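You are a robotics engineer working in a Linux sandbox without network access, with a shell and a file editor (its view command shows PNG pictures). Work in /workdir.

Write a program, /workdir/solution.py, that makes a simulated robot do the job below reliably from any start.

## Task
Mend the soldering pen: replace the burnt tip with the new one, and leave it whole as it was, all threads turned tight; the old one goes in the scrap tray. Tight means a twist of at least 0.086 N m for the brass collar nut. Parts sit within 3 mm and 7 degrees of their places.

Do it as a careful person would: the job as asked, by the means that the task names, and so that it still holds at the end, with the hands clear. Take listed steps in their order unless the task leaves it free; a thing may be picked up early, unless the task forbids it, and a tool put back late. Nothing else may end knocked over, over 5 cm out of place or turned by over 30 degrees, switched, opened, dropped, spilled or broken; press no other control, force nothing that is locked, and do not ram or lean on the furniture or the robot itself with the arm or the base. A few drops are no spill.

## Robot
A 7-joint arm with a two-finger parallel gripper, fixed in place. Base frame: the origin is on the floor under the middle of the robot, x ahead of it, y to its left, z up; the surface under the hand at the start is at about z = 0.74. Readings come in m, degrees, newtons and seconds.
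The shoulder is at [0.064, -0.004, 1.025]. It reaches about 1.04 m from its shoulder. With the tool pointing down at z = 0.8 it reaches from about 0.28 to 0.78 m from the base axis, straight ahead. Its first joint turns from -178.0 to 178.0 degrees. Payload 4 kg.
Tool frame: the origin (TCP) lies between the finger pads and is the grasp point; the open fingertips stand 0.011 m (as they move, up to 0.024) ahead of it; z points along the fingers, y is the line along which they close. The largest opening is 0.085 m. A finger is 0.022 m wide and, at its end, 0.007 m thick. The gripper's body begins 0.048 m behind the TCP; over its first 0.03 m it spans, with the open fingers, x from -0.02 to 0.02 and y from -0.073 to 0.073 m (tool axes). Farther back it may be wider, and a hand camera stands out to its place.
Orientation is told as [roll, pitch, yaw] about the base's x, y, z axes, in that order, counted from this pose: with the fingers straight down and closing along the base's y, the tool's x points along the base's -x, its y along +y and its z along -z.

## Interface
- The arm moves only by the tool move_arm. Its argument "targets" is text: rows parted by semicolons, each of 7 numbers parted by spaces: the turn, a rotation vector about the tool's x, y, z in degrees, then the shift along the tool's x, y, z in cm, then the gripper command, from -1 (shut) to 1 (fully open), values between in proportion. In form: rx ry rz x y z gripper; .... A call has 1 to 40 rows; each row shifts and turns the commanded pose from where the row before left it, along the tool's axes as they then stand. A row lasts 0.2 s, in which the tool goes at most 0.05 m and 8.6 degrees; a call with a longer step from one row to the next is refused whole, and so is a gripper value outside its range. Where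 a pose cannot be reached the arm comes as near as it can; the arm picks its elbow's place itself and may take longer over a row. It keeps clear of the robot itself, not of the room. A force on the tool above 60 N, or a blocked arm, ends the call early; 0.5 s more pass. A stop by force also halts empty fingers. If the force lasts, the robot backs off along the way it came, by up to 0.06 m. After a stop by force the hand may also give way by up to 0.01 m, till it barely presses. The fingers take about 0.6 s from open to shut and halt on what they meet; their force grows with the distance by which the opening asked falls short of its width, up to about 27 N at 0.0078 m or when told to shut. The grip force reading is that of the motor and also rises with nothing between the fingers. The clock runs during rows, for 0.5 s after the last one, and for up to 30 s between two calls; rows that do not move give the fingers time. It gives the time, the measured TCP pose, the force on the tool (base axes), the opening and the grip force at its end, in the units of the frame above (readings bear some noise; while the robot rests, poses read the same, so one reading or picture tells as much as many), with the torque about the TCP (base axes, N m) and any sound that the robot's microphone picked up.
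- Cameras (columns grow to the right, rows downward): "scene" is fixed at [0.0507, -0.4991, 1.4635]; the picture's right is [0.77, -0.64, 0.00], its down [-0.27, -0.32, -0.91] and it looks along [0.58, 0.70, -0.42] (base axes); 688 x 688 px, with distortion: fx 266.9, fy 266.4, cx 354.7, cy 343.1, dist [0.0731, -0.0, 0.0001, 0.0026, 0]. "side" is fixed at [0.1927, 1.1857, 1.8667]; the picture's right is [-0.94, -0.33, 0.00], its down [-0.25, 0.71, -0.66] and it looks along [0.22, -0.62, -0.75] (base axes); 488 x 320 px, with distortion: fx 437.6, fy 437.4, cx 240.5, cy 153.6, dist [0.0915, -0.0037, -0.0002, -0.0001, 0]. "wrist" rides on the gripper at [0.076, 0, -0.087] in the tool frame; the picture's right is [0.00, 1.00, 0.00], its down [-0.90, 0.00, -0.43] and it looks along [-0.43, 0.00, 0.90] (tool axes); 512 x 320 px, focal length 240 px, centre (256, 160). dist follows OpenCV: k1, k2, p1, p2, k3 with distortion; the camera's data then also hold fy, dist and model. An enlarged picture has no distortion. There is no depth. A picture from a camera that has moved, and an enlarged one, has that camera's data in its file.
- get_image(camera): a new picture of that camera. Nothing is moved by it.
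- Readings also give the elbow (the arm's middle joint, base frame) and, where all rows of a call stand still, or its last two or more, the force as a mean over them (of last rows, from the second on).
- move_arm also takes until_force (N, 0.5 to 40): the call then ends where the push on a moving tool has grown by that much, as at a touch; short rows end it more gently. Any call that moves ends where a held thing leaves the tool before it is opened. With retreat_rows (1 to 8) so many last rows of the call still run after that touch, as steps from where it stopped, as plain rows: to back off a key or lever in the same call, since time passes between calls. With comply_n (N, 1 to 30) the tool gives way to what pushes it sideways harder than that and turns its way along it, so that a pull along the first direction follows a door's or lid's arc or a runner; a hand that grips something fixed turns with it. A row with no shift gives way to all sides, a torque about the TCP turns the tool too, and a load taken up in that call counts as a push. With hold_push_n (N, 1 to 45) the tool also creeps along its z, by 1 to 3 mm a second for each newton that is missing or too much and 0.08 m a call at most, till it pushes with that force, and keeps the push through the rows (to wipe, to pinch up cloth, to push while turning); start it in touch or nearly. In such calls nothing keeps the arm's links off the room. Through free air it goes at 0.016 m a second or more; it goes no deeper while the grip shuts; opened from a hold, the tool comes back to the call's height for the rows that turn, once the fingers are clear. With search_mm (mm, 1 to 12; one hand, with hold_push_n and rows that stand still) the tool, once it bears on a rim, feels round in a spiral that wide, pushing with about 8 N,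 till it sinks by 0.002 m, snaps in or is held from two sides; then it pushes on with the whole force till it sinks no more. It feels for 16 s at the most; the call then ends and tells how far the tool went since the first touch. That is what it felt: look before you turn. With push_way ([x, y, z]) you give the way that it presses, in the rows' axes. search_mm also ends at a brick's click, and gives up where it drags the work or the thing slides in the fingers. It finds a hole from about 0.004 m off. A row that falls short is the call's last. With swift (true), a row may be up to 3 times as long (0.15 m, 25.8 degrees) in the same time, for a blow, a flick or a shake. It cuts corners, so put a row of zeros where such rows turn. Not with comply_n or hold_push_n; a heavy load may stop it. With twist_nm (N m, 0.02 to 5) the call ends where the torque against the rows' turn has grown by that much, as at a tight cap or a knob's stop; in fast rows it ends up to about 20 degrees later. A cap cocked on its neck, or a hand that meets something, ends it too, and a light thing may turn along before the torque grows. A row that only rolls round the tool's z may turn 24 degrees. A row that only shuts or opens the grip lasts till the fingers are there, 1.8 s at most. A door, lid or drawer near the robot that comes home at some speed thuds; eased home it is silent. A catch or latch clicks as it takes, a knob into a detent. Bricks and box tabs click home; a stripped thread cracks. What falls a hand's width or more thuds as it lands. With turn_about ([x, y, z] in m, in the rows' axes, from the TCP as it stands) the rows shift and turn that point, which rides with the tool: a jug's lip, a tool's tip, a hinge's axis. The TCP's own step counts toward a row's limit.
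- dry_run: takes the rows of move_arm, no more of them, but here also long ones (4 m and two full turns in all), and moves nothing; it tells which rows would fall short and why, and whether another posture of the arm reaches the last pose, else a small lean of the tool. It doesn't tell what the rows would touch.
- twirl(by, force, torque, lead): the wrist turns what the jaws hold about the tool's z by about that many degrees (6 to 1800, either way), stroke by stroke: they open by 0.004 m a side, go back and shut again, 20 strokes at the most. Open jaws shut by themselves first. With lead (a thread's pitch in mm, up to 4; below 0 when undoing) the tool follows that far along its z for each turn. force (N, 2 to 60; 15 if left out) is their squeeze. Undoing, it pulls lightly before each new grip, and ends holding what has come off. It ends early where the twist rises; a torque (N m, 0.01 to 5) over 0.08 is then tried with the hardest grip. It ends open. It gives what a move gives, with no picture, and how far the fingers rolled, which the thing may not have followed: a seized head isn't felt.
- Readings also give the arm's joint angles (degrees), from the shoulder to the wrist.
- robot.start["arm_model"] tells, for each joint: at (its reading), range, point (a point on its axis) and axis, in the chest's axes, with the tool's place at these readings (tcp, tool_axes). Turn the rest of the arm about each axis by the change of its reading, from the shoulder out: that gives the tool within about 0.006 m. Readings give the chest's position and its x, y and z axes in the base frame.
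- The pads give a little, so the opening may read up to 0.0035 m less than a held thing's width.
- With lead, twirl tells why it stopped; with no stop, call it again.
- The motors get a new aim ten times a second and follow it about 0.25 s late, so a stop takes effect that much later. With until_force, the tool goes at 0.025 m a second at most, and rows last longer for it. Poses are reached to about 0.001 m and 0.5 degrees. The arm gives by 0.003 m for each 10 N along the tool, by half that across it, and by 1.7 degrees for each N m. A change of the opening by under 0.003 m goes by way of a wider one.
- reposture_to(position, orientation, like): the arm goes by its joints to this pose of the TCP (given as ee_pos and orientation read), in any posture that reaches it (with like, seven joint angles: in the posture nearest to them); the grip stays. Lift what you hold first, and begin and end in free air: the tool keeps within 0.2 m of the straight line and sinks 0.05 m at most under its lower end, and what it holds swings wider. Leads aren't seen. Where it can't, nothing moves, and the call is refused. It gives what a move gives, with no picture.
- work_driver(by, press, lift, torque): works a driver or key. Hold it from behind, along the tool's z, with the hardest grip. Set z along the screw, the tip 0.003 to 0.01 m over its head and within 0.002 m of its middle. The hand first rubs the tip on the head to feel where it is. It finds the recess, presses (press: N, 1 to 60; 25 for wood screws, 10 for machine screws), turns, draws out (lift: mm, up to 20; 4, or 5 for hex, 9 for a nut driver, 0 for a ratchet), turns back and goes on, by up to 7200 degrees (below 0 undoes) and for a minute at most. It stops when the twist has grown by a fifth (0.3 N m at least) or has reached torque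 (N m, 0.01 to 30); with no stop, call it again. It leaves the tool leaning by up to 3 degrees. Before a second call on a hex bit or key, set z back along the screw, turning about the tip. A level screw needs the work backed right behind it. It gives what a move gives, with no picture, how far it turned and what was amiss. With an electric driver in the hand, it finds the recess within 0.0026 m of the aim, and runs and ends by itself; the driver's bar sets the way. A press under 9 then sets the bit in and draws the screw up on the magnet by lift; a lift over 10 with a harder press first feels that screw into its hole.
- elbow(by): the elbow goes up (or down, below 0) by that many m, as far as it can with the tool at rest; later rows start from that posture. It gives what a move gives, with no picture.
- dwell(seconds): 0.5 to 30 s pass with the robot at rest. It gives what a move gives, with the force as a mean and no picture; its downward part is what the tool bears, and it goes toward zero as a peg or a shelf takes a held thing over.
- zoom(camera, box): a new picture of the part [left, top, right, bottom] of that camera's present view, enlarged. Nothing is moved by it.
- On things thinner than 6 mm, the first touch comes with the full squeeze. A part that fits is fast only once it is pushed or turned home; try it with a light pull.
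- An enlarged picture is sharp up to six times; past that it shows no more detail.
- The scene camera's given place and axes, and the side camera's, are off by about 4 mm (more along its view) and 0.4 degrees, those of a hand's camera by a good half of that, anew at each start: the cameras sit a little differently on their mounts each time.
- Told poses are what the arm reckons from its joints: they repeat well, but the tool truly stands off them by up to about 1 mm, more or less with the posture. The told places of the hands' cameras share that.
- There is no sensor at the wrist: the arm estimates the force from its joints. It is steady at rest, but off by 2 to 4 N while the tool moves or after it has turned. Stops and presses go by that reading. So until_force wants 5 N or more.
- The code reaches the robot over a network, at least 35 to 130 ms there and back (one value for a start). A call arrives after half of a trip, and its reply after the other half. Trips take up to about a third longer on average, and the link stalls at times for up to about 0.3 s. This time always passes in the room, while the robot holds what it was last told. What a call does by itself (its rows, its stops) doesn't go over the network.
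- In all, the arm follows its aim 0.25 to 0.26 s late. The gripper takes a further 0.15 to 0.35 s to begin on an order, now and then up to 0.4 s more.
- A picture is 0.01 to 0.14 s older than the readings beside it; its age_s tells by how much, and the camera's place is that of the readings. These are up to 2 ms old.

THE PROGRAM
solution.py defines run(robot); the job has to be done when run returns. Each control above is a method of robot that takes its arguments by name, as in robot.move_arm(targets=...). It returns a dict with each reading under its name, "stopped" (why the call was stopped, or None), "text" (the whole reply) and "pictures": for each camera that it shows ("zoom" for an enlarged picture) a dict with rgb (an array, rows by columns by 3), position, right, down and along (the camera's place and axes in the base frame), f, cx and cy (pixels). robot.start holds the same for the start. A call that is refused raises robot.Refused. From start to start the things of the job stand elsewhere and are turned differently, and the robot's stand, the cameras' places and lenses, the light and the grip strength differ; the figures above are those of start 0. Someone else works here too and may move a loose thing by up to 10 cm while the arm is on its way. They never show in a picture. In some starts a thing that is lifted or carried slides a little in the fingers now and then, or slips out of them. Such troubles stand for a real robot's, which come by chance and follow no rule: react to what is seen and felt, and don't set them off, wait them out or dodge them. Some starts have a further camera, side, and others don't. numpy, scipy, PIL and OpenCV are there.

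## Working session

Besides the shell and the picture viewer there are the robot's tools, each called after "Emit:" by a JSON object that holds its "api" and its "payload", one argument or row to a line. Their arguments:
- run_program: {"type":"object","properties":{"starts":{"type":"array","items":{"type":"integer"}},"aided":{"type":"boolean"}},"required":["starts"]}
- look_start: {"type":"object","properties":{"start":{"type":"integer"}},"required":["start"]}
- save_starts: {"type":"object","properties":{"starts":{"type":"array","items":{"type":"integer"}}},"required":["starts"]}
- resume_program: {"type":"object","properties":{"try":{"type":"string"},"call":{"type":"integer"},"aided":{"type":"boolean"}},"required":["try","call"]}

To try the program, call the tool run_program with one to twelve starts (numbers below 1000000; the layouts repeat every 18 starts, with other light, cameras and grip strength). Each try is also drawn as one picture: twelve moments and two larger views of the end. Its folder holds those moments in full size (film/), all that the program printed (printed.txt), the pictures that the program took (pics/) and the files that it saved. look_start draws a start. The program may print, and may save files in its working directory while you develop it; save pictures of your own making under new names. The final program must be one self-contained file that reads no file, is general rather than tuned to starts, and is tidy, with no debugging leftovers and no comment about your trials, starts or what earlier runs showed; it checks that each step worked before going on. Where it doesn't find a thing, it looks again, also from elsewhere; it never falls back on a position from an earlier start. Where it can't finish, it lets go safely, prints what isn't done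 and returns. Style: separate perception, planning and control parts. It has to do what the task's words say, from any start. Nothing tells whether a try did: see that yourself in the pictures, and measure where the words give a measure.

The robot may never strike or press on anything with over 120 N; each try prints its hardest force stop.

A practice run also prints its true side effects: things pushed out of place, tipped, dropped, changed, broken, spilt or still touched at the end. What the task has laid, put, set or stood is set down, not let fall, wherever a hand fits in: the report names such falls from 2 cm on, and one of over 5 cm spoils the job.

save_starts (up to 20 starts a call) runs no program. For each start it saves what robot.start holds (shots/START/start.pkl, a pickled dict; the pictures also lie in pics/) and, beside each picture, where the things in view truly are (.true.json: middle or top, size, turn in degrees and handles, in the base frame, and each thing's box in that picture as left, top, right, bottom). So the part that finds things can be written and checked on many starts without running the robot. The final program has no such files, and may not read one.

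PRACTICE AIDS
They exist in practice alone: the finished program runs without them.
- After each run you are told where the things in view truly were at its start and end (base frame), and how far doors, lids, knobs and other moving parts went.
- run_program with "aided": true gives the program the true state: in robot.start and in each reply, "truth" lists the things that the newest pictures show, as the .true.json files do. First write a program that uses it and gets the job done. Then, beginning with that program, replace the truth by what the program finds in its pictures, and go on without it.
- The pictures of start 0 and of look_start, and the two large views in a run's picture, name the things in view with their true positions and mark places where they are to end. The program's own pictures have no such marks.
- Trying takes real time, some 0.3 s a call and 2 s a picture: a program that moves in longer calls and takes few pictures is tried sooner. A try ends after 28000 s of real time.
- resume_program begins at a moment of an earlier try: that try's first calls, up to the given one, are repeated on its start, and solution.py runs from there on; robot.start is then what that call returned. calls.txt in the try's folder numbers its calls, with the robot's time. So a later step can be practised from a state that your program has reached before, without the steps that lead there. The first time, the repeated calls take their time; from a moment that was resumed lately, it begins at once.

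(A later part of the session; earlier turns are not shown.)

```bash
cd /workdir && ls && cat aided1.py
```

```text
aided1.py
dev.py
lib0.py
lib1.py
mont.py
pics
runs
shots
solution.py
start0
import numpy as np, pickle
from scipy.spatial.transform import Rotation as Rot
R0=np.diag([-1.,1,-1])
def pose(r):
    return np.array(r['ee_pos']), Rot.from_euler('xyz',r['orientation'],degrees=True).as_matrix()@R0
def ori(yaw,pitch=0): return Rot.from_euler('xyz',[0,pitch,yaw],degrees=True).as_matrix()@R0
def G(w): return float(np.clip(2*w/0.085-1,-1,1))
def proj(c,p):
    d=np.array(p)-c['position']; z=d@c['along']
    return c['cx']+c['f']*(d@c['right'])/z, c['cy']+c['f']*(d@c['down'])/z
NAMES={'new tip':'new','burnt tip':'old','steel barrel':'bar','brass collar nut':'nut','wooden tip rest':'rest','scrap tray':'tray'}
class Lost(Exception): pass
class A:
    def __init__(s,robot):
        s.rb=robot; s.r=robot.start; s.g=1; s.T={}; s.pics=[]
        s.p,s.R=pose(s.r); s.truth(s.r)
    def truth(s,r):
        out=''
        for t in r.get('truth',[]):
            n=NAMES.get(t['name'])
            if n:
                v=(t['centre'],t['yaw'],t['tilt'])
                if s.T.get(n)!=v: out+=f' | {n} {v}'
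                s.T[n]=v
        return out
    def show(s,tag):
        r=s.r
        extra={k:v for k,v in r.items() if k not in ('t','ee_pos','orientation','ft_force','ft_torque','grip_width','grip_force','joint angles','stopped','text','pictures','truth','elbow','chest position','chest axes','mean force',"joints allow a turn about the tool's z of") and not k.startswith('stopped')}
        print(tag,r['t'],r['ee_pos'],r['orientation'],'F',r['ft_force'],r['ft_torque'][2],'w',r['grip_width'],r['grip_force'],[round(j) for j in r['joint angles']],(r['stopped'] or '')[:70],extra or '',s.truth(r))
    def rows(s,tag,rows,**kw):
        s.r=s.rb.move_arm(targets='; '.join(' '.join(f'{v:.4f}' for v in r) for r in rows),**kw); s.show(tag)
    def go(s,p=None,R=None,w=None,step=0.04,deg=8,fix=0,**kw):
        p=s.p if p is None else np.array(p,float); R=s.R if R is None else R
        if w is not None: s.g=G(w)
        if fix:
            e=pose(s.r)[0]-s.p; s.p=s.p+fix*e
        rv=Rot.from_matrix(s.R.T@R).as_rotvec()
        n=int(max(1,np.ceil(np.linalg.norm(p-s.p)/step),np.ceil(np.degrees(np.linalg.norm(rv))/deg)))
        rows=[]
        for i in range(n):
            Ri=s.R@Rot.from_rotvec(rv*i/n).as_matrix()
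            rows.append([*np.degrees(rv/n),*(Ri.T@(p-s.p)/n*100),s.g])
        s.rows(f'go{np.round(p,4)}',rows,**kw)
        if s.r['stopped']: s.p,s.R=pose(s.r)
        else: s.p,s.R=p,R
        if np.linalg.norm(pose(s.r)[0]-s.p)>0.004 or Rot.from_matrix(s.R.T@pose(s.r)[1]).magnitude()>0.03: print('resync'); s.p,s.R=pose(s.r)
    def keep(s,tag,z,cam):
        o=s.truth(z)
        if o: print('   pic',tag,o)
        s.pics.append(dict(tag=tag,pic=z['pictures'][cam],r={k:s.r[k] for k in ('t','ee_pos','orientation','grip_width','joint angles')},T=dict(s.T)))
    def full(s,tag): s.keep(tag,s.rb.get_image(camera='wrist'),'wrist')
    def box(s,tag,b): s.keep(tag,s.rb.zoom(camera='wrist',box=b),'zoom')
    def zoom(s,tag,p,half=40):
        P,R=pose(s.r)
        c=dict(position=P+R@[0.076,0,-0.087],right=R@[0,1,0],down=R@[-0.9022,0,-0.4314],along=R@[-0.4314,0,0.9022],f=239.7,cx=256,cy=160)
        u,v=proj(c,p); u=int(np.clip(u,1.6*half,512-1.6*half)); v=int(np.clip(v,half,320-half))
        s.box(tag,[int(u-1.6*half),int(v-half),int(u+1.6*half),int(v+half)])
    def xy(s,n): return np.array(s.T[n][0][:2])
    def held(s,tag):
        s.box(tag,[128,150,384,310])
        if s.r['grip_width']<0.004:
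            s.r=s.rb.dwell(seconds=2); s.show('lost'); s.full('lost'); raise Lost()
def heading(a,b): return np.degrees(np.arctan2(b[1]-a[1],b[0]-a[0]))
def side(yaw): return np.array([-np.sin(np.radians(yaw)),np.cos(np.radians(yaw))])
def job(a):
    a.go([0.42,0.35,1.13],ori(0)); a.full('over')
    pen=a.xy('nut')
    def peg():
        y=np.radians(a.T['rest'][1]+90); return a.xy('rest')+0.027*np.array([np.cos(y),np.sin(y)])
    def yawat(p): return float(np.clip(heading(p,pen),-75,0))
    a.go([*pen,1.0]); a.r=a.rb.elbow(by=0.3); a.show('elbow'); a.full('pen_far')
    a.box('fl',[64,185,192,265]); a.box('fr',[320,185,448,265])
    a.go([*pen,0.96])
    for y in (-90,-175,-90,0):
        a.go(R=ori(y)); a.zoom(f'pen{y}',[*pen,0.905],55)
    for d in (-0.03,0.03):
        a.go([*(pen+d*side(0)),0.975],ori(0)); a.zoom(f'pens{d}',[*pen,0.905],55)
    a.go([*pen,0.96],ori(0),w=0.034)
    a.go([*pen,0.92],fix=0.7); a.go([*pen,0.900],fix=0.7,step=0.005,until_force=8)
    a.zoom('nut_tight',[*pen,0.88],40)
    op=G(0.034)
    for k in range(16):
        a.rows('back',[[0,0,0,0,0,0,op]]+[[0,0,20,0,0,0,op]]*10); a.R=ori(-200); a.g=op
        a.go([*pen,0.900],fix=0.7)
        a.rows('undo',[[0,0,0,0,0,0,-1]]+[[0,0,-20,0,0,-20/3600,-1]]*10); a.R=ori(0)
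        a.p[2]+=0.001*200/360; a.g=-1
        if k>=10:
            z=a.p[2]; a.go([*a.p[:2],z+0.005],step=0.001,until_force=6); free=not a.r['stopped']
            a.go([*pen,z],ori(0),step=0.002)
            if free: break
    a.go(w=0.034); a.go([*pen,0.96],ori(0)); a.r=a.rb.elbow(by=0.3); a.show('elbow')
    a.go(w=0.034); a.go([*pen,0.93],ori(0)); a.go([*pen,0.920],fix=0.7); a.zoom('nut_loose',[*pen,0.9],60)
    a.go(w=0); a.held('bar_grip')
    a.go([*pen,1.005],step=0.008); a.held('bar_up')
    p=peg(); y=yawat(p)
    a.go([*p,1.005],ori(y)); a.full('bar_rest'); a.held('bar_carry'); p=peg()
    for d in (-0.03,0.03):
        a.go([*(p+d*side(y)),0.85]); a.zoom(f'peg{d}',[*p,0.756],30); a.full(f'pegfull{d}')
    p=peg()
    a.go([*p,0.835]); a.go([*p,0.82],fix=0.7); a.held('bar_pre')
    a.go([*p,0.790],fix=0.7,step=0.003,until_force=6); a.held('bar_set')
    a.go(w=0.034); a.go([*p,0.99]); a.go([*pen,0.99],ori(0)); a.go([*pen,0.955]); a.zoom('old',[*pen,0.91],50)
    a.go([*pen,0.928],fix=0.7); a.go(w=0); a.held('old_grip')
    a.go([*pen,0.965],step=0.006); a.held('old_up')
    t=a.xy('tray'); y=yawat(t)
    a.go([*t,0.965],ori(y)); a.full('tray'); a.held('old_carry'); t=a.xy('tray')
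    a.go([*t,0.79]); a.held('old_pre'); a.go([*t,0.768],step=0.003,until_force=6)
    a.go(w=0.034); a.go([*t,0.87]); a.full('tray_done'); a.go([*t,0.97])
    a.go([*pen,0.97],ori(0)); a.go([*pen,0.945]); a.zoom('bare',[*pen,0.895],40); a.go([*pen,0.97])
    n=a.xy('new'); y=yawat(n)
    a.go([*n,0.97],ori(y),w=0.085); a.full('new_far'); n=a.xy('new')
    for d in (-0.03,0.03):
        a.go([*(n+d*side(y)),0.835]); a.zoom(f'new{d}',[*n,0.772],35); a.full(f'newfull{d}')
    n=a.xy('new')
    a.go([*n,0.825],w=0.03); a.zoom('new0',[*n,0.772],35); a.go([*n,0.80],fix=0.7); a.go([*n,0.779],fix=0.7); a.zoom('new_between',[*n,0.772],50)
    a.go(w=0); a.held('new_grip'); a.go([*n,0.81],step=0.006); a.held('new_up')
    a.go([*n,0.97]); a.go([*pen,0.97],ori(0)); a.go([*pen,0.96],fix=0.7); a.go([*pen,0.953],fix=0.7); a.held('new_pre')
    a.go([*pen,0.925],fix=0.7,step=0.003,until_force=6); a.held('new_set')
    a.go(w=0.034); a.go([*pen,0.955]); a.zoom('new_on',[*pen,0.91],50); a.go([*pen,0.99])
    b=a.xy('bar'); y=yawat(b)
    a.go([*b,0.99],ori(y),w=0.085); a.full('bar_far'); b=a.xy('bar')
    for d in (-0.03,0.03):
        a.go([*(b+d*side(y)),0.84]); a.zoom(f'bar{d}',[*b,0.775],40)
    b=a.xy('bar')
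    a.go([*b,0.835],w=0.034); a.go([*b,0.815],fix=0.7); a.go([*b,0.794],fix=0.7); a.go(w=0); a.held('bar2_grip')
    a.go([*b,0.82],step=0.006); a.held('bar2_up'); a.go([*b,1.015]); a.go([*pen,1.015],ori(0)); a.go([*pen,1.002],fix=0.7); a.held('bar2_pre')
    a.go([*pen,0.975],fix=0.7,step=0.005,until_force=6); a.go([*pen,0.916],fix=0.7,step=0.005,until_force=6); a.held('bar2_set')
    a.go(w=0.034); a.go([*pen,0.91],ori(0)); a.go([*pen,0.9005],fix=0.7); a.zoom('nut_on',[*pen,0.88],40)
    g=G(0.016)
    for k in range(12):
        a.rows('do',[[0,0,0,0,0,0,g]]+[[0,0,20,0,0,20/3600*(k<11),g]]*10); a.p[2]-=0.001*200/360*(k<11)
        a.rows('back',[[0,0,0,0,0,0,op]]+[[0,0,-20,0,0,0,op]]*10); a.go([*pen,0.9005],fix=0.7)
    a.zoom('nut_done',[*pen,0.88],40)
    a.go([*pen,0.96],ori(0)); a.zoom('done',[*pen,0.905],55); a.go([*pen,1.05])
def run(robot):
    a=A(robot)
    try: job(a)
    except Lost: print('LOST')
    else: print('.'*1500)
    finally:
        for p in a.pics: p['pic']={k:v for k,v in p['pic'].items() if k!='rgb'}
        pickle.dump(a.pics,open('log.pkl','wb'))
```

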